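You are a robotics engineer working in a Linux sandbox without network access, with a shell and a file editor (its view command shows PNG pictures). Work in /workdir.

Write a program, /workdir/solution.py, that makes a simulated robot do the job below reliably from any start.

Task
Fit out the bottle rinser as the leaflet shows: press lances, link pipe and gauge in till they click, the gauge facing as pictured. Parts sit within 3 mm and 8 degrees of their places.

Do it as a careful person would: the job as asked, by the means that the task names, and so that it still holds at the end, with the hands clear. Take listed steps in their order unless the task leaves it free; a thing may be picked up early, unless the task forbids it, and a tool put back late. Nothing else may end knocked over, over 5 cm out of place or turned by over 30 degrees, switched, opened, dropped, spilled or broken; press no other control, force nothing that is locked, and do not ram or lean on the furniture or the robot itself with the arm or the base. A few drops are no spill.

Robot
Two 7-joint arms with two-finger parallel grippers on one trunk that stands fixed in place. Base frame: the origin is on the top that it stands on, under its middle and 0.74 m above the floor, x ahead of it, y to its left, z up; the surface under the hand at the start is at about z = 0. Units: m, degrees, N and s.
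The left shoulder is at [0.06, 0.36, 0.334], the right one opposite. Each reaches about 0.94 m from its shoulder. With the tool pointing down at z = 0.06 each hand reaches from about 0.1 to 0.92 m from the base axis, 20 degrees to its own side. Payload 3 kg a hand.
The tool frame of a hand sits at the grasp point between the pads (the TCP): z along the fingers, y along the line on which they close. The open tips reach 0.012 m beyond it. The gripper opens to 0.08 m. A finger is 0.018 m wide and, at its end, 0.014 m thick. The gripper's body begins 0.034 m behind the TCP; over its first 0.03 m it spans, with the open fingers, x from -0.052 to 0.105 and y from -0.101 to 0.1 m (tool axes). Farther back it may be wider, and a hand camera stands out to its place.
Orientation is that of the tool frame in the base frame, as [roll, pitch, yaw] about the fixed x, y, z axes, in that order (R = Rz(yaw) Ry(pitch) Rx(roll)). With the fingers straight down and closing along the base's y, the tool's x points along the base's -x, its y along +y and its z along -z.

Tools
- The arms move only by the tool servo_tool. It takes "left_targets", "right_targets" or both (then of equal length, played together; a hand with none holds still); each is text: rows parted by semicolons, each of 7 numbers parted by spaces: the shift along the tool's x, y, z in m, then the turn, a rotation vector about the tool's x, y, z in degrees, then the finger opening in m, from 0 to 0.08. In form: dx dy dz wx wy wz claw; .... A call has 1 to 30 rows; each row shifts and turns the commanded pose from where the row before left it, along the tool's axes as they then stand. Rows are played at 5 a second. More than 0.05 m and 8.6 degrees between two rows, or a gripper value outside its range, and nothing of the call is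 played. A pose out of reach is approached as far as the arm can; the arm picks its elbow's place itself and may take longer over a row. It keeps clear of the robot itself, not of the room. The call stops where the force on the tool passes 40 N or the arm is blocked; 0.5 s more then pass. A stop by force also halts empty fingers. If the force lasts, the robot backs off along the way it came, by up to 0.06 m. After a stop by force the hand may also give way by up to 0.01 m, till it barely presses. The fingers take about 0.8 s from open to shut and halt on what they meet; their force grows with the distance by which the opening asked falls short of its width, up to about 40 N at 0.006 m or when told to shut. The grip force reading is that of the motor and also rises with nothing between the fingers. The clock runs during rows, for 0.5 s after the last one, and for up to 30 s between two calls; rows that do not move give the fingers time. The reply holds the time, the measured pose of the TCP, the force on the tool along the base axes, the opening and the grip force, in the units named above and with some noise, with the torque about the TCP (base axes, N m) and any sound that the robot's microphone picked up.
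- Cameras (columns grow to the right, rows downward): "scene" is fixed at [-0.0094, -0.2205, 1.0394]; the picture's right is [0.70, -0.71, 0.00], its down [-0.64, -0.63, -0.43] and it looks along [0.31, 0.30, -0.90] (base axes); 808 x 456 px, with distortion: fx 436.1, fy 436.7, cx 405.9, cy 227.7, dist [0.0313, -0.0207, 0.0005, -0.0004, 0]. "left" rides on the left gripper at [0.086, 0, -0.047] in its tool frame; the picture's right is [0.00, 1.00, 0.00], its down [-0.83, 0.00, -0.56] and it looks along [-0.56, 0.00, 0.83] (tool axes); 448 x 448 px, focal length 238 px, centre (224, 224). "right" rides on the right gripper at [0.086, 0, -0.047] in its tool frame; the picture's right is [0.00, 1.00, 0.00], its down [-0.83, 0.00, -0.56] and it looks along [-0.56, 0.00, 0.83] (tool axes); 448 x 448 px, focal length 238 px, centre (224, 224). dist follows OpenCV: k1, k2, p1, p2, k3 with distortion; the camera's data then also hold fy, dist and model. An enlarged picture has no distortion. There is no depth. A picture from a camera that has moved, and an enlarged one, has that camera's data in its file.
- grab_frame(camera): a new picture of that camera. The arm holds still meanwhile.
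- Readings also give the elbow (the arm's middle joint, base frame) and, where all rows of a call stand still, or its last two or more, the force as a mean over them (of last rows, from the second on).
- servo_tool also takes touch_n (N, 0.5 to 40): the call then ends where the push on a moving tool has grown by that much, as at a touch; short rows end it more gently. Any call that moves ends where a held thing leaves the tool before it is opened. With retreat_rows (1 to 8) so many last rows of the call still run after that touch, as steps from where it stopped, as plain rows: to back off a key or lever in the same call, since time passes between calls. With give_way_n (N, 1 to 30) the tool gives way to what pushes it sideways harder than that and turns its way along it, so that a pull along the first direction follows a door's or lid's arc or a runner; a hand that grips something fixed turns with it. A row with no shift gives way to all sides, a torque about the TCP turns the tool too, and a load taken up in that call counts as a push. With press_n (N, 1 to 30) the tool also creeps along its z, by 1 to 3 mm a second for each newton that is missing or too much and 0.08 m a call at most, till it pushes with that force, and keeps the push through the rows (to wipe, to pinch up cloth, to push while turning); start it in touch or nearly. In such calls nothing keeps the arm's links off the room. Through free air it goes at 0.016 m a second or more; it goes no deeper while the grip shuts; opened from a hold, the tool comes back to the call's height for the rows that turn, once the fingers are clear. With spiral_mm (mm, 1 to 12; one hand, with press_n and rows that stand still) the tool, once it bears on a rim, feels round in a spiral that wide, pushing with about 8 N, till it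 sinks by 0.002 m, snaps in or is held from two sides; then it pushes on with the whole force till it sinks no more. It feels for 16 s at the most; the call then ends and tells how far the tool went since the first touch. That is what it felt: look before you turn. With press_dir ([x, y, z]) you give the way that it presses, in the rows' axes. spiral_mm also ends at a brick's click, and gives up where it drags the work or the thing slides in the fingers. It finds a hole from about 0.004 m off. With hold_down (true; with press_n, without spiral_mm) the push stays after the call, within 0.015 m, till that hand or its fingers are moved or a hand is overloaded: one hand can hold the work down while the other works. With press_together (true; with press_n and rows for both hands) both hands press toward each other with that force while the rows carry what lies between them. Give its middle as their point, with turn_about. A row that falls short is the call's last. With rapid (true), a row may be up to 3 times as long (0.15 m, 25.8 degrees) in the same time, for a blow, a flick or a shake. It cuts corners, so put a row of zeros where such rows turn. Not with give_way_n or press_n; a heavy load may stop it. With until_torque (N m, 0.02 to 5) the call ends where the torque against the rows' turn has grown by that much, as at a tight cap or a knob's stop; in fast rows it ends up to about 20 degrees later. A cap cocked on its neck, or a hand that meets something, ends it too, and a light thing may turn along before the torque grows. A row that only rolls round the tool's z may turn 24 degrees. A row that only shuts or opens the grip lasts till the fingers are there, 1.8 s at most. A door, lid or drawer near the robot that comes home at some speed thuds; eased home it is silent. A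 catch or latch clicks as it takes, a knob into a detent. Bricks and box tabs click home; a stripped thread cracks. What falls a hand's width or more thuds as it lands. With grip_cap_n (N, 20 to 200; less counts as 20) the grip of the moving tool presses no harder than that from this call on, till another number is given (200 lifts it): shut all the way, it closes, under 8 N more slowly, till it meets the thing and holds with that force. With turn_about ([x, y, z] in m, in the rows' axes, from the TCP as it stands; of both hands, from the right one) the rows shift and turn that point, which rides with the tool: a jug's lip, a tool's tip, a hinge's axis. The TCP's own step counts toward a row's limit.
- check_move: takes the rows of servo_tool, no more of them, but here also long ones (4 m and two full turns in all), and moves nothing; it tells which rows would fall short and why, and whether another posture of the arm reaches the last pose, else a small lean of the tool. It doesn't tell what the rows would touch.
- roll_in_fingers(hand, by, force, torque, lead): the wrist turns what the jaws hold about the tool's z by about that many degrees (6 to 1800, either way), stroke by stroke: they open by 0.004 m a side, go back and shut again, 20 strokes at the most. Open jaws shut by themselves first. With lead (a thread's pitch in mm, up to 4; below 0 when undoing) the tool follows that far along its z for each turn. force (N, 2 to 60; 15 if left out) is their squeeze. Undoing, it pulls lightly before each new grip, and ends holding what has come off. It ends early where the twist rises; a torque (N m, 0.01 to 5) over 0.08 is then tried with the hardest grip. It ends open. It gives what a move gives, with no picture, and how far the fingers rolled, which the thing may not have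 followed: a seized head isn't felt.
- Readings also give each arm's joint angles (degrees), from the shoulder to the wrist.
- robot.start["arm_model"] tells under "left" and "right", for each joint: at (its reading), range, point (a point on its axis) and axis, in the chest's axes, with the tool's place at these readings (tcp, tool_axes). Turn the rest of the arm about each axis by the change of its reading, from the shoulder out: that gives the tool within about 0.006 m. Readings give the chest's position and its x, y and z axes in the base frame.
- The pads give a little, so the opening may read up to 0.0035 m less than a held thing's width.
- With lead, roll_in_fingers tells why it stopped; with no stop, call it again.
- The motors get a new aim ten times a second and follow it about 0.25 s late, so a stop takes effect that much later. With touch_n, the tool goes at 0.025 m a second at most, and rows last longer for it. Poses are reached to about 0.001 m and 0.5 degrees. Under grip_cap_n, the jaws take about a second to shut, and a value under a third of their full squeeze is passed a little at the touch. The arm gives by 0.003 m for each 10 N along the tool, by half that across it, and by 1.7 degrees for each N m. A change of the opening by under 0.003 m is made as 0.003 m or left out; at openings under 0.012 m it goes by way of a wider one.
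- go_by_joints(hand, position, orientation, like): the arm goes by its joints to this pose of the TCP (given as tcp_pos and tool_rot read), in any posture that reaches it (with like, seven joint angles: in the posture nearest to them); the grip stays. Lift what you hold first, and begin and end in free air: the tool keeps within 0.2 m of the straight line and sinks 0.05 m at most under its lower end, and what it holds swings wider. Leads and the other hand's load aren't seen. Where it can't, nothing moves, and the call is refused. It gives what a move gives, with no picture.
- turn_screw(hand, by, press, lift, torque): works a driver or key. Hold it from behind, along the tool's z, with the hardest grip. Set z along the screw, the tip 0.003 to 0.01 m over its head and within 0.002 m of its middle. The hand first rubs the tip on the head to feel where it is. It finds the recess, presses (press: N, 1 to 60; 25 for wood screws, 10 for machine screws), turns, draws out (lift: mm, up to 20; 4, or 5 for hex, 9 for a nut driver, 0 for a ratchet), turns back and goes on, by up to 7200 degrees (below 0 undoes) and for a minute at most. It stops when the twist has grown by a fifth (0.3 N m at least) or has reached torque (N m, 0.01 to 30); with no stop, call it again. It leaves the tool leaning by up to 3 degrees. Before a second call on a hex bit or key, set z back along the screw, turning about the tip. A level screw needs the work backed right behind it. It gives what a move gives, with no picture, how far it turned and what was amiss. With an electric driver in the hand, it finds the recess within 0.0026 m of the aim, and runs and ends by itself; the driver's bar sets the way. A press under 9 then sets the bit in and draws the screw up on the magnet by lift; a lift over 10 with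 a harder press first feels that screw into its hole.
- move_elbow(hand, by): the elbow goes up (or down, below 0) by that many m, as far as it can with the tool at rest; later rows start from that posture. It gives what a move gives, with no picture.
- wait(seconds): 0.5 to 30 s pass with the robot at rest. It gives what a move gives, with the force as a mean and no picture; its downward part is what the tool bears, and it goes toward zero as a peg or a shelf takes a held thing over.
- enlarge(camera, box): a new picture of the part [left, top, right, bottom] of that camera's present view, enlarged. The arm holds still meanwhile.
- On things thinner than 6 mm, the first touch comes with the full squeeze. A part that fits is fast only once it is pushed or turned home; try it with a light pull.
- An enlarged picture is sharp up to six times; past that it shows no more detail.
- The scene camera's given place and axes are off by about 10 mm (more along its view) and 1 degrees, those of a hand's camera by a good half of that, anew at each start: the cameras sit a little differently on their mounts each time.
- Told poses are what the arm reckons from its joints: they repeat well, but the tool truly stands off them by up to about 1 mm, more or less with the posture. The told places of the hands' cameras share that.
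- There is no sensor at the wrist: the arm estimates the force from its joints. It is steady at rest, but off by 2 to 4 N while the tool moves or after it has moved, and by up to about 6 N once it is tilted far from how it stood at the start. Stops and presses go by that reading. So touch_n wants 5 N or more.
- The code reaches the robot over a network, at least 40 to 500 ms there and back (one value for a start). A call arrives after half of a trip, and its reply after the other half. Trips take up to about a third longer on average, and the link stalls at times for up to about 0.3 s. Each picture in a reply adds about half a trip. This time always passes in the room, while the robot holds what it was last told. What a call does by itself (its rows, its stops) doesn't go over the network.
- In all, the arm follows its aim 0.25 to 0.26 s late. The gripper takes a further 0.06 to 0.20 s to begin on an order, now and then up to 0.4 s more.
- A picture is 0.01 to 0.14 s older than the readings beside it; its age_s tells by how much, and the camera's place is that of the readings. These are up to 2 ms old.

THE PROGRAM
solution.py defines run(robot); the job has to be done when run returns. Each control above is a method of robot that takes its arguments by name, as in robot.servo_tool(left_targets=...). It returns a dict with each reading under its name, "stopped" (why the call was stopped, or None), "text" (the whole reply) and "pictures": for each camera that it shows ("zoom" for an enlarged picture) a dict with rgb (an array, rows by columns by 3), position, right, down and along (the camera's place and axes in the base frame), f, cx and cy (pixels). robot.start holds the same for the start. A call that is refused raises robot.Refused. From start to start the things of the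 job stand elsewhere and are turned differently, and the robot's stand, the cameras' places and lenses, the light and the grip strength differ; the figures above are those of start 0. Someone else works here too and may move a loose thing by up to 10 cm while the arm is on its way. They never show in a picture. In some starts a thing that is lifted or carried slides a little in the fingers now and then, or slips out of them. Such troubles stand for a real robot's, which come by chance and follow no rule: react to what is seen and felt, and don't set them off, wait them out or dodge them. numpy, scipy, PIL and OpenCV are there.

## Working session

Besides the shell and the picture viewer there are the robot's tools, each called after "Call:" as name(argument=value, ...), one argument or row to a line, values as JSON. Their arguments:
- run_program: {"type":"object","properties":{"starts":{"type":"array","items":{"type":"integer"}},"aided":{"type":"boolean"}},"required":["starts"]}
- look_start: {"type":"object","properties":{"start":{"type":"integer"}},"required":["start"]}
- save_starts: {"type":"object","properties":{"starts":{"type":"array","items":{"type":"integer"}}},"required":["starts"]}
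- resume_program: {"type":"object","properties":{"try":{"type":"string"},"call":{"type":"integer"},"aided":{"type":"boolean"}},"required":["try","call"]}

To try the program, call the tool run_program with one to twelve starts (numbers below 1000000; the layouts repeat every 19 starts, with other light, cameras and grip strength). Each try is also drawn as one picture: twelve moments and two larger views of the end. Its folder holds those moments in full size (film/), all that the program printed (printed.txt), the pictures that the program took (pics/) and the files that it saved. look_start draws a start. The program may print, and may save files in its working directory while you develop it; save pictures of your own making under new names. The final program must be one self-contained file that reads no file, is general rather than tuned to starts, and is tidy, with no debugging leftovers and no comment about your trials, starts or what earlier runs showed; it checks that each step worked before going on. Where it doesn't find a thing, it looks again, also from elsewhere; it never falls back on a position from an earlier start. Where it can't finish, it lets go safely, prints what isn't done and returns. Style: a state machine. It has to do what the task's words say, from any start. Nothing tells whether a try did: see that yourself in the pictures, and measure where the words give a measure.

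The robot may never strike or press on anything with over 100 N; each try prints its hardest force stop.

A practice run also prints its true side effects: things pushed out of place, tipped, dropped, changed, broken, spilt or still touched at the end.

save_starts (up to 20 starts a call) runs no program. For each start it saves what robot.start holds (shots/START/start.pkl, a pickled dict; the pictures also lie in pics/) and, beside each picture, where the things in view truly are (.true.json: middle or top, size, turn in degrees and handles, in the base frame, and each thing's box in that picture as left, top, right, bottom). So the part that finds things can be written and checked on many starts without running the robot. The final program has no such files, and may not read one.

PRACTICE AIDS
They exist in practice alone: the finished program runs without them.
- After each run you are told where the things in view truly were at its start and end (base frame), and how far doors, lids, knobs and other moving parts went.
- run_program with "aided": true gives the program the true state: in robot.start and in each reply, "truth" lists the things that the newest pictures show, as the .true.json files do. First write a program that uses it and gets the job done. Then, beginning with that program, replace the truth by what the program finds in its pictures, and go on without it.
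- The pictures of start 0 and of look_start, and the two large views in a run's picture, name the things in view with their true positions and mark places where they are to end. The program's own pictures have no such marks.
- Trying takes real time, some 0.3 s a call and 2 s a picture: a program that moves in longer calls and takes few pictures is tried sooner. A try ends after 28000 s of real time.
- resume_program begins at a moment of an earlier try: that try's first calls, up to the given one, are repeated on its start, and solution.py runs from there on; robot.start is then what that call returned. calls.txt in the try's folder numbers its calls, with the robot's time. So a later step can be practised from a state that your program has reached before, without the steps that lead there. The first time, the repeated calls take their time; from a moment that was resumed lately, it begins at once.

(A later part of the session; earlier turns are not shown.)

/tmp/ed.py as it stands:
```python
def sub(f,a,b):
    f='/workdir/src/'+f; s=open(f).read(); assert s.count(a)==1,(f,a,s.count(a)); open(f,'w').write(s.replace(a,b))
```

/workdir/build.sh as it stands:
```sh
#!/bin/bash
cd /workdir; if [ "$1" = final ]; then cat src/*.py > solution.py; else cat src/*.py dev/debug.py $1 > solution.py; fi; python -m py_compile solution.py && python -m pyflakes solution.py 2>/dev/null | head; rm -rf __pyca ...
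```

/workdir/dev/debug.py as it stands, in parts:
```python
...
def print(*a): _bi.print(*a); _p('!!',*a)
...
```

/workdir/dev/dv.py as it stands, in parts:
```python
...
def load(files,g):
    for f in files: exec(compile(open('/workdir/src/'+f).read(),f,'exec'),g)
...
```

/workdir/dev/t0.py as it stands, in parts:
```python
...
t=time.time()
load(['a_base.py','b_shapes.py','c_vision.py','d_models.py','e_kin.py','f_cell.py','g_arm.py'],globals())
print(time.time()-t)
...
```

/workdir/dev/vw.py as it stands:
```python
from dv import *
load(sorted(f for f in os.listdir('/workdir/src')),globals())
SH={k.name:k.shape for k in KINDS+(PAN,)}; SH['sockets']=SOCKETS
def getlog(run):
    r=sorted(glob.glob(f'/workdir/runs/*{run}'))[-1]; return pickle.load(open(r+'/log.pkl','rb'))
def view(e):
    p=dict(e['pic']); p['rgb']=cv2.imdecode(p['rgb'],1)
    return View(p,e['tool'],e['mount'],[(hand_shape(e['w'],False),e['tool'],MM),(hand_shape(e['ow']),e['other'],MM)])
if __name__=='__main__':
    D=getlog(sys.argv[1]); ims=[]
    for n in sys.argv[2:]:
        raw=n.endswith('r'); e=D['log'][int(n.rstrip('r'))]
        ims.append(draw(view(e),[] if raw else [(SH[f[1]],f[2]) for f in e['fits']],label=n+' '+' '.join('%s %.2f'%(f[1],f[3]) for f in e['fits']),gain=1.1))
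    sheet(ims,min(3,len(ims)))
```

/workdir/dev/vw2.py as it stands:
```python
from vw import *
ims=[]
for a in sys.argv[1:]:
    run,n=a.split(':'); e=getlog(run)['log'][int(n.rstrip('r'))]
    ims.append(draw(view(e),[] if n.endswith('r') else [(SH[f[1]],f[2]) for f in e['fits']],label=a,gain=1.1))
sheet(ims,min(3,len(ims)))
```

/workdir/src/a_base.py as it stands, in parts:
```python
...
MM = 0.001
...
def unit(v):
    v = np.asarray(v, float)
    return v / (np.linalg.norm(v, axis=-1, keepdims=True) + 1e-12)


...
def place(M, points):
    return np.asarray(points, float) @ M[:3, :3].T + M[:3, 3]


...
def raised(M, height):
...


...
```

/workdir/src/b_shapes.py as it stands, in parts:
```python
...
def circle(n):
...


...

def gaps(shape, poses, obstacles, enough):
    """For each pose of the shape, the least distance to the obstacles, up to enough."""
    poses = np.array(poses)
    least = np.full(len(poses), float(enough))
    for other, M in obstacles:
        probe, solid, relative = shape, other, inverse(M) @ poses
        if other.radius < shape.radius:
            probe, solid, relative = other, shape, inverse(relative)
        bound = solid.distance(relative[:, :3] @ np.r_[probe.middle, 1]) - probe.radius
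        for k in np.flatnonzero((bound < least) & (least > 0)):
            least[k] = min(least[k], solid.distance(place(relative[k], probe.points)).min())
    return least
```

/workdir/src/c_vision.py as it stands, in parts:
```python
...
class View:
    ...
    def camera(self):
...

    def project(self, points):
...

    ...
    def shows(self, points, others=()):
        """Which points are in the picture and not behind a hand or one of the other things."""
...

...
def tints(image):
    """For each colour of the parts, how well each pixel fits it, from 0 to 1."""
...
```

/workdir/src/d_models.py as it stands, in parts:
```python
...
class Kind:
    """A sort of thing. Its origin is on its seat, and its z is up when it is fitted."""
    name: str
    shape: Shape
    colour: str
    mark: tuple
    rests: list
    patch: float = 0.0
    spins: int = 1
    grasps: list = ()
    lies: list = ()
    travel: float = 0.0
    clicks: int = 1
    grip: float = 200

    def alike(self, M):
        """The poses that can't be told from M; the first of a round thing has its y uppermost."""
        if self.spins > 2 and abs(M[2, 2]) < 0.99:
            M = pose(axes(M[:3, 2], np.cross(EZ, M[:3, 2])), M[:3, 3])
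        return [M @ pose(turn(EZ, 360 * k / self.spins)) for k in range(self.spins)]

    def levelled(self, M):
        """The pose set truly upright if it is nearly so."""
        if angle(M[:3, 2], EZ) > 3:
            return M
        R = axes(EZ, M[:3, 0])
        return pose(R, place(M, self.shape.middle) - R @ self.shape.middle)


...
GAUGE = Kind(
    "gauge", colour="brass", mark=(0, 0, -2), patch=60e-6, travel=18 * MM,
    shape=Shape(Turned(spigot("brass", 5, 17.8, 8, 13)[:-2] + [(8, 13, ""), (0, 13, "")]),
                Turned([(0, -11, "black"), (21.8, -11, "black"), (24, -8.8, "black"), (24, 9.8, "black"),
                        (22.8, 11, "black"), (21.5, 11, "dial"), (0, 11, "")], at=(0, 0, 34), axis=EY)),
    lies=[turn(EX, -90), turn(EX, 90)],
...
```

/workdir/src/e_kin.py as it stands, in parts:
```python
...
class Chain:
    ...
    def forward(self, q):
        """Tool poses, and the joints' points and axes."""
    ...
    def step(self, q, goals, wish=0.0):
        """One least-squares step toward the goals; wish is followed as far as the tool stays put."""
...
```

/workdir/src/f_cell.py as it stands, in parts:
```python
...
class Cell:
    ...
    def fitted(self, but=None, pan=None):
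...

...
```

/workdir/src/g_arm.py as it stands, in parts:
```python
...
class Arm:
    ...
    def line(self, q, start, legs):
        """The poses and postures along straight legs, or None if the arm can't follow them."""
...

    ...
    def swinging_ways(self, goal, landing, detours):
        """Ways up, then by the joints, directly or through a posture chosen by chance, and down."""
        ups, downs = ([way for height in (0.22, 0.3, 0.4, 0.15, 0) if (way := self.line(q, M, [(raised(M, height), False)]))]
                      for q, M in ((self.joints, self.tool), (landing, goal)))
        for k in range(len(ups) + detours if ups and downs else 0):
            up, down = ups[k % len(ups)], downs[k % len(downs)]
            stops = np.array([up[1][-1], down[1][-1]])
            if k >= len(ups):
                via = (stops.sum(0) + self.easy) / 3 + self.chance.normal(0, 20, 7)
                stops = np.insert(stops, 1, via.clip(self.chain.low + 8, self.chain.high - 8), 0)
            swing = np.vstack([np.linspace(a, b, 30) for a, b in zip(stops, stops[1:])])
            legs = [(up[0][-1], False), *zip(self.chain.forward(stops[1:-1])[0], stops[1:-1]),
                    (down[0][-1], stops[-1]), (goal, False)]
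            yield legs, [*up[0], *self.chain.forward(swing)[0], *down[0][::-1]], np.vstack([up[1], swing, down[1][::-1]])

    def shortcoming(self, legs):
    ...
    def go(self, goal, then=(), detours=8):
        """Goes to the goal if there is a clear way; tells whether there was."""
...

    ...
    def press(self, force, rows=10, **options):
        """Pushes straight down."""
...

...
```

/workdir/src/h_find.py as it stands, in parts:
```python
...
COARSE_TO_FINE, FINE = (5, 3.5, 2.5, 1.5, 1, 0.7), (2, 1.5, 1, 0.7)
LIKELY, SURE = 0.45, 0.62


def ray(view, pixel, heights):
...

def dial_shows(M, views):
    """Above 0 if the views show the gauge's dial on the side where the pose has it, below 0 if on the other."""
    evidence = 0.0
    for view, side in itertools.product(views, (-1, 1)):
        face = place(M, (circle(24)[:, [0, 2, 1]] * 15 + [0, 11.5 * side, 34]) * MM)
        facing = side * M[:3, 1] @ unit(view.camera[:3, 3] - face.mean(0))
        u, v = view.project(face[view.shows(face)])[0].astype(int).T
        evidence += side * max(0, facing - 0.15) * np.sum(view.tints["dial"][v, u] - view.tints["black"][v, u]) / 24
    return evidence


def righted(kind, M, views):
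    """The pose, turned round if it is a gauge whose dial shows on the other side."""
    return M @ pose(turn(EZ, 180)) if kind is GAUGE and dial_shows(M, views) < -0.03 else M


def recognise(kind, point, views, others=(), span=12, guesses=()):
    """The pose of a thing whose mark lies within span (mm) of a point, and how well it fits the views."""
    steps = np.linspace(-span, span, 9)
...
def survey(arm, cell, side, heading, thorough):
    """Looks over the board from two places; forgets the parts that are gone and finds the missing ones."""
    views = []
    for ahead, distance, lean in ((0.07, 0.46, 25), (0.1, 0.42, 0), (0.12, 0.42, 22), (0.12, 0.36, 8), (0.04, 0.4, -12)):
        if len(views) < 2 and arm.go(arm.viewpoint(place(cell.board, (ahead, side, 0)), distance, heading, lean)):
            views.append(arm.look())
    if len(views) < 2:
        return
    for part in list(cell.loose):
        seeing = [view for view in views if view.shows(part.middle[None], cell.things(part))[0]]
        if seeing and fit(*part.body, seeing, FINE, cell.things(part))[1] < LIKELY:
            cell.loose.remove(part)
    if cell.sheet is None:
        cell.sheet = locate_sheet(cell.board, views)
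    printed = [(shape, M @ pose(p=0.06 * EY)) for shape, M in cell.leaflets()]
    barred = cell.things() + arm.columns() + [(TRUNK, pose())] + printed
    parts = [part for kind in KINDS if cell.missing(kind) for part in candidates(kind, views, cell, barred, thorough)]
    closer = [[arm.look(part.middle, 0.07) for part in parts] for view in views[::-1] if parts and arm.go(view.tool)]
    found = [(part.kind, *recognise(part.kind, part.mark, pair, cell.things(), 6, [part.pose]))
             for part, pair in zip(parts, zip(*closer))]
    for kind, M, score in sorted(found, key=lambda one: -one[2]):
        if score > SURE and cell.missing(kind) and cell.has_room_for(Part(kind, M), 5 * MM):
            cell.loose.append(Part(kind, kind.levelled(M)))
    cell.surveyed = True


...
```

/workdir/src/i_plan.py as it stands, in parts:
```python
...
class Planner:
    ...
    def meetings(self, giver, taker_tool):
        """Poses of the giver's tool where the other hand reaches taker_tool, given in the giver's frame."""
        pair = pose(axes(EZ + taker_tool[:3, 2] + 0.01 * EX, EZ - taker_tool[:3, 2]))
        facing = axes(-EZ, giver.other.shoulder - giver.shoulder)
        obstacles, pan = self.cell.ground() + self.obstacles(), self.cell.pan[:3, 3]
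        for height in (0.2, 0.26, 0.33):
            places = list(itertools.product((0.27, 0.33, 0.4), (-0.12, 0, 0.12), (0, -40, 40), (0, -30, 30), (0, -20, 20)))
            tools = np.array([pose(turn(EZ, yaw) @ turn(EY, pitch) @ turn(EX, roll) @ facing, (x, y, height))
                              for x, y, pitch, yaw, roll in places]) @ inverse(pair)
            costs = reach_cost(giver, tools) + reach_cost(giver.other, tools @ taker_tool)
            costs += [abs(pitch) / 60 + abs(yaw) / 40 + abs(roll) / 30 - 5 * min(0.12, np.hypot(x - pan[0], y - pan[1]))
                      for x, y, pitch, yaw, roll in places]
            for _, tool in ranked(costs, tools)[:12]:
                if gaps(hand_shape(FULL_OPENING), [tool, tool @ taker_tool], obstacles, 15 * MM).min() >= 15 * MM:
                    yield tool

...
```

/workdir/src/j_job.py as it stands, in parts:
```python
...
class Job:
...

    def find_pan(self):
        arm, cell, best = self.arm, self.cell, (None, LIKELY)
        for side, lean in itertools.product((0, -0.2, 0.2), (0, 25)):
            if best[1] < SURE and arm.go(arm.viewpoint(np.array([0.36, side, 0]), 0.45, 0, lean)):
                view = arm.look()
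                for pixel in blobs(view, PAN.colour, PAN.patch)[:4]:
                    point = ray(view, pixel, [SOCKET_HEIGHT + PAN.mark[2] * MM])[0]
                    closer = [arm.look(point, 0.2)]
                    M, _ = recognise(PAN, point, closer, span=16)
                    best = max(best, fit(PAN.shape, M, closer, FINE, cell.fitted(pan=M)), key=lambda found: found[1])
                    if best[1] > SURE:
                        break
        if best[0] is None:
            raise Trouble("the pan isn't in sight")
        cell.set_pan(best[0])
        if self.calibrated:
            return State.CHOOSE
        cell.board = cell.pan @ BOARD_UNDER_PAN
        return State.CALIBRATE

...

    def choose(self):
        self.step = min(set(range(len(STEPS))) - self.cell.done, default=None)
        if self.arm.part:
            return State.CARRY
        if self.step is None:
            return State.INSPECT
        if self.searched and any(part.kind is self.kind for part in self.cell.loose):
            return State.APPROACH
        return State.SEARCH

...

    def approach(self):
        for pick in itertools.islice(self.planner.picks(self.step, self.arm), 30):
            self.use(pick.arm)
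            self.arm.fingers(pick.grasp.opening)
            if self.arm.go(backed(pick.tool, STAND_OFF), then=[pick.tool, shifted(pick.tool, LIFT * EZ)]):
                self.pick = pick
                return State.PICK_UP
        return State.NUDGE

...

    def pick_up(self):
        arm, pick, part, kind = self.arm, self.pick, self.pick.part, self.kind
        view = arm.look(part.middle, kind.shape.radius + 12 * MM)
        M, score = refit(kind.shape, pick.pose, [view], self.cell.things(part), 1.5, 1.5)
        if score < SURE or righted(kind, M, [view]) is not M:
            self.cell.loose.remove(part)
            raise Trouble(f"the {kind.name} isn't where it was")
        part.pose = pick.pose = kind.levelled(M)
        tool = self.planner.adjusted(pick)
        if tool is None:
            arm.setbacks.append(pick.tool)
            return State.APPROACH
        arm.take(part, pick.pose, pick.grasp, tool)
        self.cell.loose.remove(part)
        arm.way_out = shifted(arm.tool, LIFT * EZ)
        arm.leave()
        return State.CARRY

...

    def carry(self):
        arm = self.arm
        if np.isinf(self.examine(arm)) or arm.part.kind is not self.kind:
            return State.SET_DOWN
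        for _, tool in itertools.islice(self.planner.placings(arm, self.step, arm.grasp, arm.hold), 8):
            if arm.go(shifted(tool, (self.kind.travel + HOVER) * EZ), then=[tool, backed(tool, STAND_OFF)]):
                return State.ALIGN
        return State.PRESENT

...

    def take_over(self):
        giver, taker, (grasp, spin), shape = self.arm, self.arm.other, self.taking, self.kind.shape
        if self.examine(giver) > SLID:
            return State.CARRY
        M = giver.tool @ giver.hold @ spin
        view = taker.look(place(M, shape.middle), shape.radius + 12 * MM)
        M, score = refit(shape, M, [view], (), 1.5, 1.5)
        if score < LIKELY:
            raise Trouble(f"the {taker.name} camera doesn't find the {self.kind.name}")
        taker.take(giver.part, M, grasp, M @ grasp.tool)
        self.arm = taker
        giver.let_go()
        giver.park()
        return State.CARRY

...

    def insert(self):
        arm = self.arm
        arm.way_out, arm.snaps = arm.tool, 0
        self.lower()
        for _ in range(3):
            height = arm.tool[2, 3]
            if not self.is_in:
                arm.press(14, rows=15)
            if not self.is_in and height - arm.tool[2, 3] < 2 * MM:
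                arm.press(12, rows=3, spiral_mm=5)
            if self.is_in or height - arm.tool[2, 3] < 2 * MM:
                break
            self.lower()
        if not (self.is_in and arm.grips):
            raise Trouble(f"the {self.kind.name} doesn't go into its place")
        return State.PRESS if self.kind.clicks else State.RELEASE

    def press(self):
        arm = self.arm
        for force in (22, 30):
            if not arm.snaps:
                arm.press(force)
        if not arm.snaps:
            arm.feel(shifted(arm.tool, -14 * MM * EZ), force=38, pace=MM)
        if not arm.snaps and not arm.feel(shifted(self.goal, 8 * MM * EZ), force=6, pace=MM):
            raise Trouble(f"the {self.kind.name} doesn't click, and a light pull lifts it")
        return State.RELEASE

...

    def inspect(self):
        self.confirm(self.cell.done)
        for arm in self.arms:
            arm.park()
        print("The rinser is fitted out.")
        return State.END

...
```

```bash
cd /workdir; for s in 23 22; do grep "gauge" runs/023_start$s/trace.txt | cut -c1-150; done; cd dev; cat > g1.py <<'EOF'
from vw import *
for r in sorted(glob.glob('/workdir/runs/02[03]*')):
    D=pickle.load(open(r+'/log.pkl','rb')); out=[]
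    for n,e in enumerate(D['log']):
        for f in e['fits']:
            if f[1]=='gauge' and f[3]>0.6 and e['pic']['f']>260: out.append('%d%s:%.2f'%(n,f[0][2],dial_shows(f[2],[view(e)])))
    print(r[-11:],' '.join(out))
EOF
python g1.py
```

```text
     recognise gauge v[12, 13] 0.75 [210.04 -80.42  17.63] err [-2.  -0.4 -3.4] tilt 92.7/90
     recognise gauge v[12, 13] 0.64 [330.78  33.9   19.68] err [118.8 113.9  -1.3] tilt 70.8/90
     recognise gauge v[12, 13] 0.55 [570.87 -74.43  56.72] err [358.9   5.6  35.7] tilt 10.8/90
     recognise gauge v[12, 13] 0.25 [294.96 104.13 109.47] err [ 83.  184.1  88.5] tilt 68.4/90
     recognise gauge v[12, 13] 0.24 [358.84 152.49 117.64] err [146.8 232.5  96.6] tilt 74.5/90
     recognise gauge v[22, 32] 0.75 [212.39 -79.98  20.91] err [ 0.4  0.  -0.1] tilt 90.9/90
     recognise gauge v[23, 33] 0.59 [333.02  37.62   9.29] err [121.  117.6 -11.7] tilt 74.8/90
   pick left gauge 6 w 0.016 at [210.35 -99.39  24.23] lean 1
     refit gauge v[69] 0.70 moved [-0.01  0.17 -0.39] [0.53 0.4  0.  ] err [ 0.4  0.2 -0.3] tilt 90.4/90
!! pick_up: the gauge isn't where it was
     recognise gauge v[70, 71] 0.80 [210.87 -80.09  19.  ] err [-1.1 -0.1 -2. ] tilt 91.2/90
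     recognise gauge v[70, 71] 0.61 [553.91 -77.56  87.49] err [341.9   2.4  66.5] tilt 9.8/90
     recognise gauge v[70, 71] 0.43 [383.32  38.42  42.84] err [171.3 118.4  21.8] tilt 7.6/90
     recognise gauge v[72, 74] 0.88 [212.23 -80.07  21.29] err [ 0.2 -0.1  0.3] tilt 90.5/90
     recognise gauge v[73, 75] 0.51 [554.54 -78.39  84.23] err [342.5   1.6  63.2] tilt 9.8/90
   pick left gauge 436 w 0.016 at [210.44 -99.54  24.45] lean 1
     refit gauge v[76] 0.91 moved [-0.    0.27 -0.28] [ 0.6  -0.45 -0.43] err [0.4 0.2 0.2] tilt 89.8/90
     locate_in_hand gauge v[77] 0.93 moved [-0.31 -0.22  0.23] [ 0.15 -0.08 -0.47] err [ 0.7  0.8 -0. ] tilt 89.9/90
     locate_in_hand gauge v[78] 0.93 moved [-0.09 -0.03  0.03] [0.07 0.01 0.03] err [ 0.2  0.3 -0.2] tilt 57.0/57
     refit gauge v[79] 0.97 moved [ 0.07 -0.47  0.33] [ 0.46 -0.09 -0.34] err [ 0.2 -0.3 -0. ] tilt 57.3/57
     locate_in_hand gauge v[80] 0.84 moved [-0.16  0.43  0.13] [-0.6  -0.05 -0.01] err [-0.1 -0.3  0.6] tilt 56.9/57
     locate_in_hand gauge v[81] 0.84 moved [ 0.09 -0.06  0.07] [ 0.02  0.18 -0.04] err [ 0.  -0.2 -0.1] tilt 0.4/0
     refit gauge v[83] 0.92 moved [ 0.42  0.25 -0.17] [-0.17 -0.36  0.36] err [0.1 0.3 0.4] tilt 0.4/0
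     refit gauge v[84] 0.72 moved [-0.09 -0.49  0.94] [-0.63 -0.37  0.75] err [-0.2 -0.1  1.1] tilt 0.7/0
     recognise gauge v[12, 13] 0.71 [247.37 145.57  19.9 ] err [-0.6  0.6 -1.1] tilt 91.7/90
     recognise gauge v[21, 29] 0.89 [248.1  144.81  21.34] err [ 0.1 -0.2  0.3] tilt 90.0/90
   pick right gauge 436 w 0.016 at [267.27 148.79  24.33] lean 0
     refit gauge v[68] 0.87 moved [-0.02  0.11 -0.3 ] [-0.04  0.16  0.11] err [ 0.1 -0.1  0.1] tilt 89.8/90
!! pick_up: the gauge isn't where it was
     recognise gauge v[69, 70] 0.72 [247.64 145.57  20.51] err [-0.4  0.6 -0.5] tilt 89.3/90
     recognise gauge v[71, 72] 0.90 [247.72 144.59  21.39] err [-0.3 -0.4  0.4] tilt 90.0/90
   pick right gauge 603 w 0.048 at [235.21 143.46  27.03] lean 20
     refit gauge v[73] 0.94 moved [-0.08  0.33 -0.61] [-0.42  0.28  0.22] err [-0.3 -0.2 -0.1] tilt 89.6/90
     locate_in_hand gauge v[74] 0.93 moved [-0.03 -0.05 -0.38] [-0.18 -0.88 -0.05] err [-0.3 -0.7 -0.2] tilt 90.1/90
     locate_in_hand gauge v[75] 0.90 moved [ 0.19 -0.21  0.01] [-0.08 -0.29  0.42] err [-0.4  0.   0.2] tilt 72.9/73
     refit gauge v[76] 0.89 moved [-0.07  0.09 -0.14] [0.37 0.55 0.93] err [-0.7  0.1  0.2] tilt 72.5/73
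     locate_in_hand gauge v[77] 0.80 moved [ 0.28  0.2  -0.82] [ 0.01 -0.09 -0.23] err [0.2 0.1 0.3] tilt 72.4/73
     locate_in_hand gauge v[78] 0.83 moved [0.06 0.18 0.03] [-0.2  -0.01  0.08] err [ 0.1 -0.2  0.3] tilt 0.3/0
     refit gauge v[80] 0.87 moved [0.31 0.03 0.75] [-0.02 -0.23  0.15] err [0.7 0.1 0.7] tilt 0.3/0
     refit gauge v[81] 0.71 moved [-0.09 -0.16  0.76] [-0.34 -0.23  0.15] err [0.3 0.2 0.7] tilt 0.5/0
020_start12 22c:0.71 31c:0.85 77f:0.46 78c:0.03 79c:0.06 80f:0.00 81c:0.00 82c:0.00 84f:0.00 85f:0.30
020_start13 22c:0.62 31c:0.68
020_start14 22c:0.70 31c:0.81 70f:0.11 71c:0.10 72c:0.10 73f:0.00 74c:0.00 75c:0.00 77f:0.00 78f:0.29
020_start17 22c:0.63 31c:0.73 70f:0.42 71c:0.07 72c:0.07 73f:0.00 74c:0.00 75c:0.00 77f:0.00 78f:0.30
020_start18 22c:0.65 32c:0.69 72f:0.31 73c:0.00 74c:0.00 75f:0.00 76c:0.00 77c:0.00 79f:0.00 80f:0.27
/020_start2 22c:0.70 32c:0.60 77f:0.47 80c:0.69 82c:0.60 84f:0.47 85c:0.08 86c:0.08 87f:0.00 88c:0.00 89c:0.00 91f:0.00 92f:0.27
/020_start7 22c:0.67 32c:0.77 72f:0.24 73c:0.00 74f:0.47 75c:0.07 76c:0.07 77f:0.00 78c:0.00 79c:0.00 81f:0.00 82f:0.30
/020_start9 22c:0.67 31c:0.78 70f:0.34 71c:0.05 72c:0.05 73f:0.00 74c:0.00 75c:0.00 77f:0.00 78f:0.27
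023_start19 22c:0.73 31c:0.80 78f:0.36 81c:0.73 83c:0.80 85f:0.79 86c:0.62 87f:0.49 88c:0.05 89c:0.07 90f:0.00 91c:0.00 92c:0.00 94f:0.00 95f:0.26
023_start20 21c:0.66 30c:0.75 77f:0.37 78c:0.02 79c:-0.02 80f:0.00 81c:0.00 82c:0.00 84f:0.00 85f:0.30
023_start21 22c:0.70 32c:0.60 74f:0.49 75c:0.09 76c:0.09 77f:0.00 78c:0.00 79c:0.00 81f:0.00 82f:0.29
023_start22 21c:0.69 29c:0.79 68f:-0.08 71c:0.69 72c:0.79 73f:0.79 74c:0.61 75c:0.61 76f:0.00 77c:0.00 78c:0.00 80f:0.00 81f:0.29
023_start23 22c:0.65 32c:-0.26 69f:-0.48 72c:0.59 74c:0.83 76f:0.47 77c:0.04 78c:0.08 79f:0.00 80c:0.00 81c:0.00 83f:0.00 84f:0.25
023_start24 22c:0.72 31c:0.81 70f:0.48 71c:0.07 72c:0.08 73f:0.00 74c:0.00 75c:0.00 77f:0.00 78f:0.29
023_start25 22c:0.74 31c:0.84 70f:0.46 71c:0.06 72c:0.06 73f:0.00 74c:0.00 75c:0.00 77f:0.00 78f:0.28
023_start26 22c:0.66 32c:0.77 72f:0.24 73c:0.00 74f:0.44 75c:0.04 76c:0.05 77f:0.00 78c:0.00 79c:0.00 81f:0.00 82f:0.30
023_start30 22c:0.67 31c:0.80 70f:0.47 71c:0.08 72c:0.07 73f:0.00 74c:0.00 75c:0.00 77f:0.00 78f:0.27
023_start32 21c:0.62 29c:0.68 68f:0.29 69c:0.00 70c:0.00 71f:0.00 72c:0.00 73c:0.00 75f:0.00 76f:0.29
```

```bash
cd /workdir/dev; python vw2.py 023_start22:68r 023_start23:22r 023_start23:32r 023_start23:69r 023_start23:32 023_start23:85r
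```

```text
Traceback (most recent call last):
  File "/workdir/dev/vw2.py", line 4, in <module>
    run,n=a.split(':'); e=getlog(run)['log'][int(n.rstrip('r'))]
                          ~~~~~~~~~~~~~~~~~~^^^^^^^^^^^^^^^^^^^^
IndexError: list index out of range
```

View /workdir/pics/a.png

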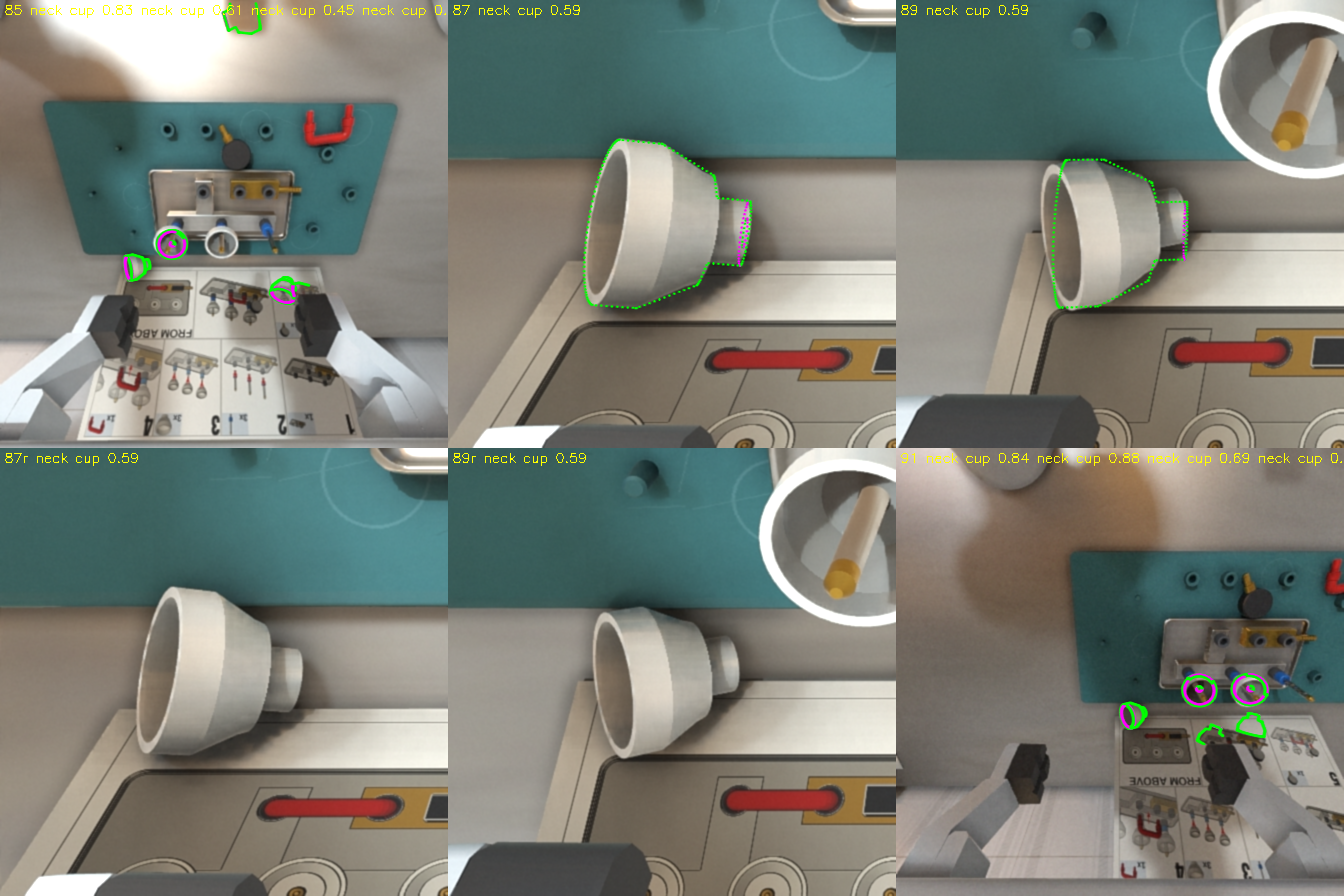

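```bash
cd /workdir/dev; python vw2.py 023_start22:68r 023_start23:22r 023_start23:32r 023_start23:69r 023_start23:84r 023_start22:81r
```

```text
(no output)
```

View /workdir/pics/a.png

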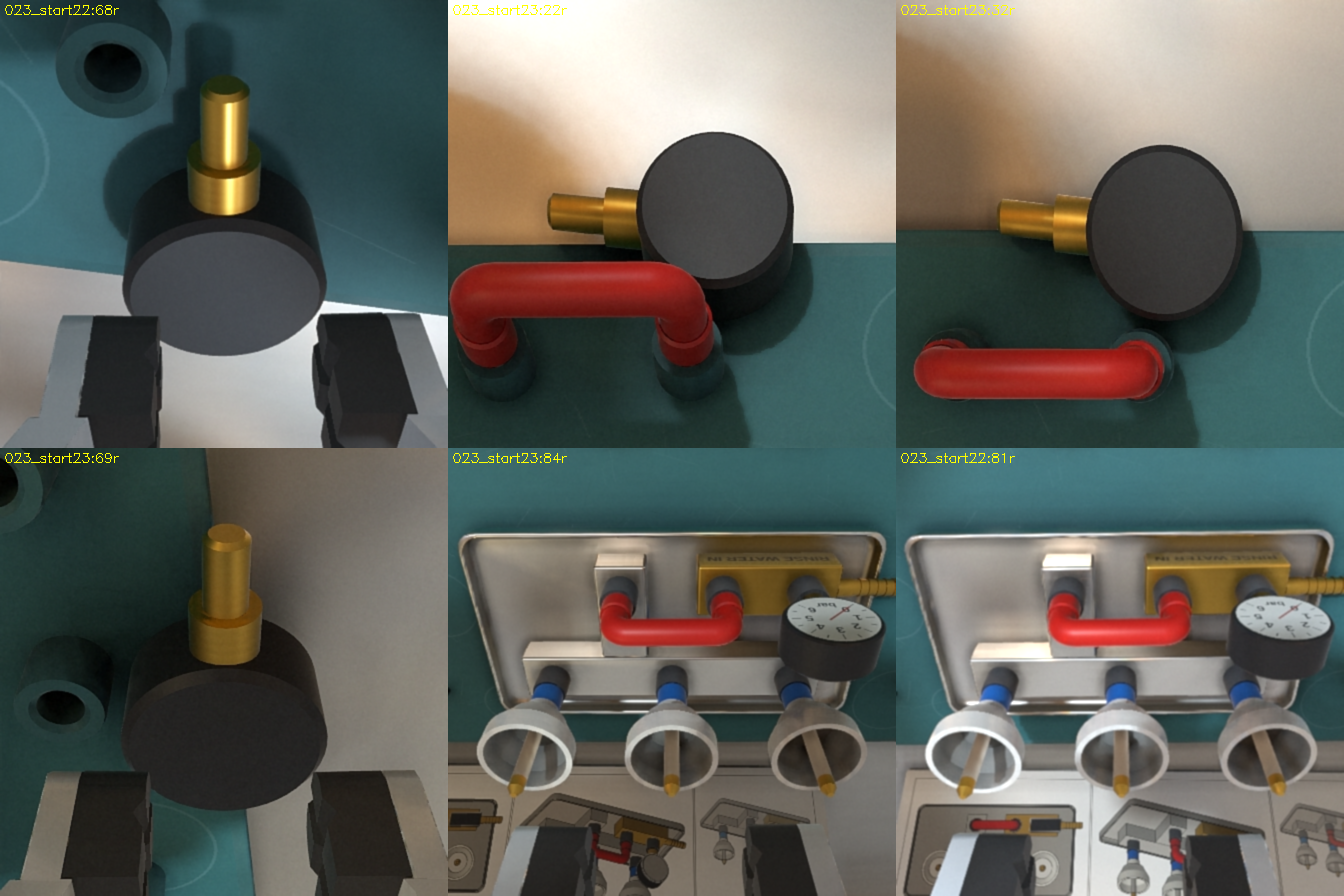

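```bash
cd /workdir/dev; cat > g2.py <<'EOF'
from vw import *
R=[]
disc=np.vstack([circle(n)*r for n,r in((12,4),(20,8),(32,11),(40,13),(48,15),(56,17))])[:,[0,2,1]]
for r in sorted(glob.glob('/workdir/runs/02[0-3]*')+glob.glob('/workdir/runs/01[56]*')):
    D=pickle.load(open(r+'/log.pkl','rb'))
    for n,e in enumerate(D['log']):
        for f in e['fits']:
            T=[t for t in e['truth'] or [] if t['name']=='rinser gauge']
            if f[1]!='gauge' or f[3]<0.6 or not T or np.linalg.norm(place(f[2],GAUGE.shape.middle)-T[0]['centre'])>0.008: continue
            v=view(e); M=f[2]
            for side in(-1,1):
                face=place(M,(disc+[0,11.5*side,34])*MM); facing=side*M[:3,1]@unit(v.camera[:3,3]-face.mean(0)); seen=v.shows(face)
                if facing<0.2 or seen.mean()<0.4: continue
                u,w=v.project(face[seen])[0].astype(int).T; g=v.image[w,u,1]+6
                rim=place(M,(circle(40)[:,[0,2,1]]*23+[0,10.5*side,34])*MM); rim=rim[v.shows(rim)]; a,b=v.project(rim)[0].astype(int).T; h=v.image[b,a,1]+6
                teal=v.tints['teal']>0.5; lev=np.median(v.image[...,1][teal])+6 if teal.mean()>0.05 else 100
                R.append((r[-11:],n,side,facing,v.f/v.project(face.mean(0))[1]/1000,np.median(g),np.median(g)/lev,np.percentile(g,5)/np.median(g),np.median(g)/np.median(h)))
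pickle.dump(R,open('g2.pkl','wb'))
for side in(-1,1):
  for lo,hi in((0,1),(1,99)):
    A=np.array([r[3:] for r in R if r[2]==side and lo<=r[4]<hi]); print('side',side,'px/mm',lo,len(A))
    if len(A): print(np.percentile(A[:,2:],[0,3,10,50,90,97,100],axis=0).T.round(2))
EOF
python g2.py
```

```text
side -1 px/mm 0 86
[[25.65 38.48 42.21 50.35 70.21 79.51 83.22]
 [ 0.39  0.44  0.49  0.58  0.69  0.82  0.88]
 [ 0.72  0.88  0.94  0.96  0.98  0.98  0.99]
 [ 0.57  0.74  0.83  0.95  1.05  1.09  1.13]]
side -1 px/mm 1 165
[[24.18 34.41 42.69 52.57 73.2  83.49 88.01]
 [ 0.26  0.41  0.45  0.57  0.8   0.9   1.09]
 [ 0.58  0.77  0.86  0.94  0.97  0.98  0.99]
 [ 0.6   0.64  0.82  1.    1.31  1.65  2.64]]
side 1 px/mm 0 6
[[ 67.    67.41  68.39 100.72 246.15 250.87 252.89]
 [  1.07   1.08   1.09   1.68   2.36   2.38   2.39]
 [  0.7    0.7    0.72   0.75   0.8    0.82   0.83]
 [  1.48   1.5    1.54   1.64   1.91   1.94   1.96]]
side 1 px/mm 1 44
[[ 38.26  58.67  76.07 156.65 188.71 211.37 249.28]
 [  0.69   0.97   1.21   1.65   2.07   2.38   2.49]
 [  0.28   0.35   0.5    0.7    0.77   0.89   0.94]
 [  0.98   1.47   1.92   3.36   3.66   3.96   4.08]]
```

```bash
cd /workdir/dev; python -c "
import pickle,numpy as np
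R=pickle.load(open('g2.pkl','rb'))
for nm,f in (('lev*rim',lambda r:r[6]*r[8]),('lev*rim/tex',lambda r:r[6]*r[8]/r[7]),('rim/tex',lambda r:r[8]/r[7])):
    B=sorted(((round(f(r),2),r[0][-7:],r[1],round(r[3],2)) for r in R if r[2]==-1),reverse=True)[:5]; D=sorted((round(f(r),2),r[0][-7:],r[1],round(r[3],2)) for r in R if r[2]==1)[:6]
    print(nm,'\n back',B,'\n dial',D)
" | sed 's/np.float[0-9]*//g'
```

```text
lev*rim 
 back [((2.36), 'start19', 88, (0.39)), ((1.91), 'start22', 68, (0.63)), ((1.85), '_start8', 22, (0.83)), ((1.5), '_start4', 23, (0.86)), ((1.33), 'start14', 70, (0.66))] 
 dial [((0.68), 'start23', 69, (0.63)), ((1.49), 'start23', 32, (1.0)), ((1.65), '_start1', 108, (0.32)), ((1.76), '_start1', 104, (0.53)), ((2.32), '_start4', 114, (0.37)), ((2.39), '_start4', 113, (0.36))]
lev*rim/tex 
 back [((2.48), 'start19', 88, (0.39)), ((2.25), '_start4', 23, (0.86)), ((2.08), '_start8', 22, (0.83)), ((2.02), 'start22', 68, (0.63)), ((1.42), '_start3', 74, (0.33))] 
 dial [((0.72), 'start23', 69, (0.63)), ((1.72), 'start23', 32, (1.0)), ((1.99), '_start1', 108, (0.32)), ((2.27), '_start1', 104, (0.53)), ((2.74), 'start23', 22, (0.86)), ((3.43), '_start1', 125, (0.48))]
rim/tex 
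 back [((2.78), 'start19', 88, (0.39)), ((2.22), '_start8', 22, (0.83)), ((2.19), '_start4', 23, (0.86)), ((2.12), '_start3', 74, (0.33)), ((1.85), 'start22', 68, (0.63))] 
 dial [((1.04), 'start23', 69, (0.63)), ((1.78), '_start1', 108, (0.32)), ((1.78), 'start23', 32, (1.0)), ((2.08), 'start23', 22, (0.86)), ((2.12), '_start1', 104, (0.53)), ((2.18), '_start1', 121, (0.74))]
```

```bash
cd /workdir/dev; python - <<'EOF'
s=open('g2.py').read()
s=s.replace("R.append((r[-11:]","""k=int(3.5*v.f/v.project(face.mean(0))[1]/1000)//2*2+3; G=v.image[...,1]+6; cl=cv2.morphologyEx(G,cv2.MORPH_CLOSE,np.ones((k,k))); bh=(1-G/cl)[w,u]
                if (r[-7:],n) in(('start23',22),('start23',32),('start23',69)): side=-1
                R.append((r[-11:]""").replace("np.median(g)/np.median(h)))","np.median(g)/np.median(h),np.mean(bh>0.12),np.percentile(bh,85),np.percentile(bh,92)))")
open('g2.py','w').write(s)
EOF
python g2.py;  python -c "
import pickle,numpy as np
R=pickle.load(open('g2.pkl','rb'))
for i in (9,10):
    f=lambda r:r[i]
    B=sorted(((round(f(r),2),r[0][-7:],r[1],round(r[4],1),round(r[6],1)) for r in R if r[2]==-1),reverse=True)[:5]; D=sorted((round(f(r),2),r[0][-7:],r[1],round(r[4],1),round(r[6],1)) for r in R if r[2]==1)[:6]
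    print(' back',B,'\n dial',D)
" | sed 's/np.float[0-9]*//g;s/(\([0-9.]*\))/\1/g'
```

```text
side -1 px/mm 0 86
[[25.65 38.48 42.21 50.35 70.21 79.51 83.22]
 [ 0.39  0.44  0.49  0.58  0.69  0.82  0.88]
 [ 0.72  0.88  0.94  0.96  0.98  0.98  0.99]
 [ 0.57  0.74  0.83  0.95  1.05  1.09  1.13]
 [ 0.    0.    0.    0.    0.    0.    0.  ]
 [ 0.    0.01  0.01  0.02  0.04  0.05  0.06]
 [ 0.01  0.01  0.02  0.03  0.05  0.06  0.08]]
side -1 px/mm 1 168
[[24.18 34.49 42.67 52.71 73.18 83.42 88.01]
 [ 0.26  0.41  0.45  0.57  0.81  0.94  1.32]
 [ 0.58  0.77  0.86  0.94  0.97  0.98  0.99]
 [ 0.6   0.64  0.83  1.    1.33  1.68  2.64]
 [ 0.    0.    0.    0.    0.01  0.08  0.38]
 [ 0.01  0.02  0.02  0.04  0.08  0.09  0.16]
 [ 0.02  0.02  0.03  0.05  0.09  0.12  0.18]]
side 1 px/mm 0 6
[[ 67.    67.41  68.39 100.72 246.15 250.87 252.89]
 [  1.07   1.08   1.09   1.68   2.36   2.38   2.39]
 [  0.7    0.7    0.72   0.75   0.8    0.82   0.83]
 [  1.48   1.5    1.54   1.64   1.91   1.94   1.96]
 [  0.     0.03   0.09   0.22   0.26   0.27   0.27]
 [  0.05   0.06   0.09   0.17   0.2    0.2    0.2 ]
 [  0.06   0.08   0.11   0.26   0.27   0.27   0.27]]
side 1 px/mm 1 41
[[ 59.29  64.99 118.03 161.04 191.08 211.87 249.28]
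 [  0.97   1.12   1.36   1.67   2.07   2.38   2.49]
 [  0.28   0.34   0.49   0.69   0.76   0.77   0.78]
 [  1.44   1.81   2.52   3.4    3.68   3.97   4.08]
 [  0.12   0.12   0.13   0.17   0.19   0.2    0.2 ]
 [  0.07   0.08   0.09   0.15   0.19   0.24   0.26]
 [  0.19   0.19   0.2    0.25   0.39   0.51   0.57]]
 back [(0.38, 'start19', 86, 5.0, 0.4), (0.23, 'start10', 87, 5.1, 0.3), (0.16, 'start21', 76, 4.3, 0.4), (0.12, 'start19', 85, 4.7, 0.6), (0.11, 'start21', 74, 4.3, 0.4)] 
 dial [(0.0, '_start1', 108, 0.6, 1.1), (0.12, '_start1', 122, 3.3, 2.1), (0.12, '_start1', 125, 5.1, 1.0), (0.13, '_start1', 126, 5.1, 1.1), (0.13, '_start4', 106, 3.3, 2.1), (0.13, 'start12', 85, 2.1, 2.0)]
 back [(0.16, 'start19', 86, 5.0, 0.4), (0.14, 'start10', 87, 5.1, 0.3), (0.12, 'start21', 76, 4.3, 0.4), (0.11, 'start21', 74, 4.3, 0.4), (0.11, 'start19', 85, 4.7, 0.6)] 
 dial [(0.05, '_start1', 108, 0.6, 1.1), (0.07, '_start1', 122, 3.3, 2.1), (0.08, '_start1', 125, 5.1, 1.0), (0.08, '_start4', 113, 4.3, 1.4), (0.09, '_start1', 126, 5.1, 1.1), (0.09, '_start4', 106, 3.3, 2.1)]
```

```bash
cd /workdir; cat > /tmp/e4.py <<'EOF'
from ed import sub
s=open('/workdir/src/h_find.py').read(); a=s.index('def dial_shows'); b=s.index('def righted')
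sub('h_find.py',s[a:b],'''def dial_shows(M, views):
    """Above 0 if the gauge's bright, lettered dial shows where the pose has it, below 0 if on the other side."""
    evidence, disc = 0.0, np.vstack([circle(3 * r)[:, [0, 2, 1]] * r for r in (8, 11, 13, 15, 17)])
    for view, side in itertools.product(views, (-1, 1)):
        face = place(M, (disc + [0, 11.5 * side, 34]) * MM)
        facing = side * M[:3, 1] @ unit(view.camera[:3, 3] - face.mean(0)) - 0.15
        pixels, depths = view.project(face[view.shows(face)])
        if facing > 0 and len(pixels) > len(face) / 3:
            (u, v), green = pixels.astype(int).T, view.image[..., 1]
            brush = np.ones((int(1.75 * MM * view.f / depths.mean()) * 2 + 3,) * 2)
            strokes = cv2.morphologyEx(green, cv2.MORPH_BLACKHAT, brush)[v, u] / (green[v, u] + 40)
            lettered = np.clip((np.percentile(strokes, 92) - 0.11) / 0.05, -1, 1)
            bright = np.mean(view.tints["dial"][v, u] - view.tints["black"][v, u])
            evidence += side * facing * (0.6 * lettered + 0.4 * bright)
    return evidence


''')
EOF
PYTHONPATH=/tmp python /tmp/e4.py; cd dev; cat > g1.py <<'EOF'
from vw import *
R=[]
for r in sorted(glob.glob('/workdir/runs/02[0-3]*')+glob.glob('/workdir/runs/01[56]*')):
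    D=pickle.load(open(r+'/log.pkl','rb'))
    for n,e in enumerate(D['log']):
        for f in e['fits']:
            T=[t for t in e['truth'] or [] if t['name']=='rinser gauge']
            if f[1]!='gauge' or f[3]<0.6 or not T or np.linalg.norm(place(f[2],GAUGE.shape.middle)-T[0]['centre'])>0.008: continue
            d=dial_shows(f[2],[view(e)])
            if d: R.append((round(float(d),2),r[-11:],n,f[0][:5],int(e['pic']['f'])))
R.sort(); print(len(R)); print(R[:14]); print(np.percentile([r[0] for r in R if r[3]=='refit'],[0,5,10,50]))
EOF
python g1.py
```

```text
304
[(-0.61, '023_start23', 32, 'recog', 1157), (-0.48, '023_start23', 69, 'refit', 626), (-0.16, '023_start23', 22, 'recog', 1314), (-0.09, '/021_start1', 108, 'recog', 237), (0.01, '/021_start4', 111, 'locat', 466), (0.01, '023_start20', 79, 'locat', 385), (0.03, '023_start20', 78, 'locat', 385), (0.1, '/021_start1', 104, 'recog', 237), (0.11, '020_start12', 78, 'locat', 403), (0.11, '023_start26', 75, 'locat', 414), (0.12, '/020_start9', 71, 'locat', 404), (0.12, '/020_start9', 72, 'locat', 406), (0.12, '/022_start9', 108, 'locat', 404), (0.12, '/022_start9', 109, 'locat', 404)]
[-0.48    0.2535  0.27    0.3   ]
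```

```bash
cd /workdir; awk 'length>120{print FILENAME":"FNR": "length}' src/*.py; ./build.sh final; python - <<'EOF'
import ast,re,collections
s=open('/workdir/solution.py').read(); t=ast.parse(s)
names=set()
for n in ast.walk(t):
    if isinstance(n,(ast.FunctionDef,ast.ClassDef)): names.add(n.name)
    if isinstance(n,ast.Name) and isinstance(n.ctx,ast.Store) and n.id.isupper(): names.add(n.id)
    if isinstance(n,ast.Attribute) and isinstance(n.ctx,ast.Store): names.add(n.attr)
print([n for n in names if len(re.findall(r'\b'+n+r'\b',s))<2])
print(len(s.splitlines()), [m.start() for m in re.finditer(r'\n\n\n\n',s)])
EOF
python -m pycodestyle --max-line-length=120 solution.py 2>&1 | head -20
```

```text
src/g_arm.py:112: 125
src/g_arm.py:123: 121
src/h_find.py:139: 121
src/i_plan.py:188: 123
['search', 'find_pan', 'withdraw', 'pick_up', 'nudge', 'take_over', 'align', 'release', 'verify', 'calibrate', 'give_up', 'inspect', 'approach', 'recover', 'choose', 'carry']
1914 [12458]
python3.13: No module named pycodestyle
```

```bash
cd /workdir; cat > /tmp/e5.py <<'EOF'
from ed import sub
sub('b_shapes.py','\n\n\n\ndef gaps','\n\n\ndef gaps')
sub('g_arm.py','''        ups, downs = ([way for height in (0.22, 0.3, 0.4, 0.15, 0) if (way := self.line(q, M, [(raised(M, height), False)]))]
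                      for q, M in ((self.joints, self.tool), (landing, goal)))
''','''        def rises(q, M):
            ways = (self.line(q, M, [(raised(M, height), False)]) for height in (0.22, 0.3, 0.4, 0.15, 0))
            return [way for way in ways if way]

        ups, downs = rises(self.joints, self.tool), rises(landing, goal)
''')
sub('g_arm.py','''            yield legs, [*up[0], *self.chain.forward(swing)[0], *down[0][::-1]], np.vstack([up[1], swing, down[1][::-1]])
''','''            tools = [*up[0], *self.chain.forward(swing)[0], *down[0][::-1]]
            yield legs, tools, np.vstack([up[1], swing, down[1][::-1]])
''')
sub('h_find.py','''    for ahead, distance, lean in ((0.07, 0.46, 25), (0.1, 0.42, 0), (0.12, 0.42, 22), (0.12, 0.36, 8), (0.04, 0.4, -12)):
''','''    for ahead, distance, lean in LOOKOUTS:
''')
sub('h_find.py','''LIKELY, SURE = 0.45, 0.62
''','''LIKELY, SURE = 0.45, 0.62
LOOKOUTS = (0.07, 0.46, 25), (0.1, 0.42, 0), (0.12, 0.42, 22), (0.12, 0.36, 8), (0.04, 0.4, -12)
''')
sub('i_plan.py','''        for height in (0.2, 0.26, 0.33):
            places = list(itertools.product((0.27, 0.33, 0.4), (-0.12, 0, 0.12), (0, -40, 40), (0, -30, 30), (0, -20, 20)))
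''','''        places = list(itertools.product((0.27, 0.33, 0.4), (-0.12, 0, 0.12), (0, -40, 40), (0, -30, 30), (0, -20, 20)))
        for height in (0.2, 0.26, 0.33):
''')
sub('j_job.py','''    def find_pan(self):
''','''    def find_pan(self):
        """Finds the pan by its brass block, looking from further places till it is sure."""
''')
sub('j_job.py','''    def choose(self):
''','''    def choose(self):
        """Takes the first step of the leaflet that isn't done."""
''')
sub('j_job.py','''    def approach(self):
''','''    def approach(self):
        """Brings a hand over a part for the step."""
''')
sub('j_job.py','''    def pick_up(self):
''','''    def pick_up(self):
        """Makes sure that the part is still there, grips it and lifts it."""
''')
sub('j_job.py','''    def carry(self):
''','''    def carry(self):
        """Brings the part over its place, if it is held the right way for that."""
''')
sub('j_job.py','''    def take_over(self):
''','''    def take_over(self):
        """The other hand grips the part, and the first one lets go."""
''')
sub('j_job.py','''    def insert(self):
''','''    def insert(self):
        """Slides the part into its place; where it bears on a rim, the hand feels round for the hole."""
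''')
sub('j_job.py','''    def press(self):
        arm = self.arm
''','''    def press(self):
        """Presses harder and harder till the part clicks; if none is heard, it has to stand a light pull."""
        arm = self.arm
''')
sub('j_job.py','''    def inspect(self):
''','''    def inspect(self):
        """Looks the whole rinser over and takes the hands away."""
''')
sub('d_models.py','''    """A sort of thing. Its origin is on its seat, and its z is up when it is fitted."""
''','''    """A sort of thing. Its origin is on its seat, and its z is up when it is fitted.

    It is spotted by a patch (m2) of its colour at its mark (mm), in one of its rests, and it is laid down
    in one of its lies. It looks the same in spins turns about z, and goes travel deep into its place."""
''')
EOF
PYTHONPATH=/tmp python /tmp/e5.py; awk 'length>120{print FILENAME":"FNR": "length}' src/*.py; ./build.sh
```

```text
(no output)
```

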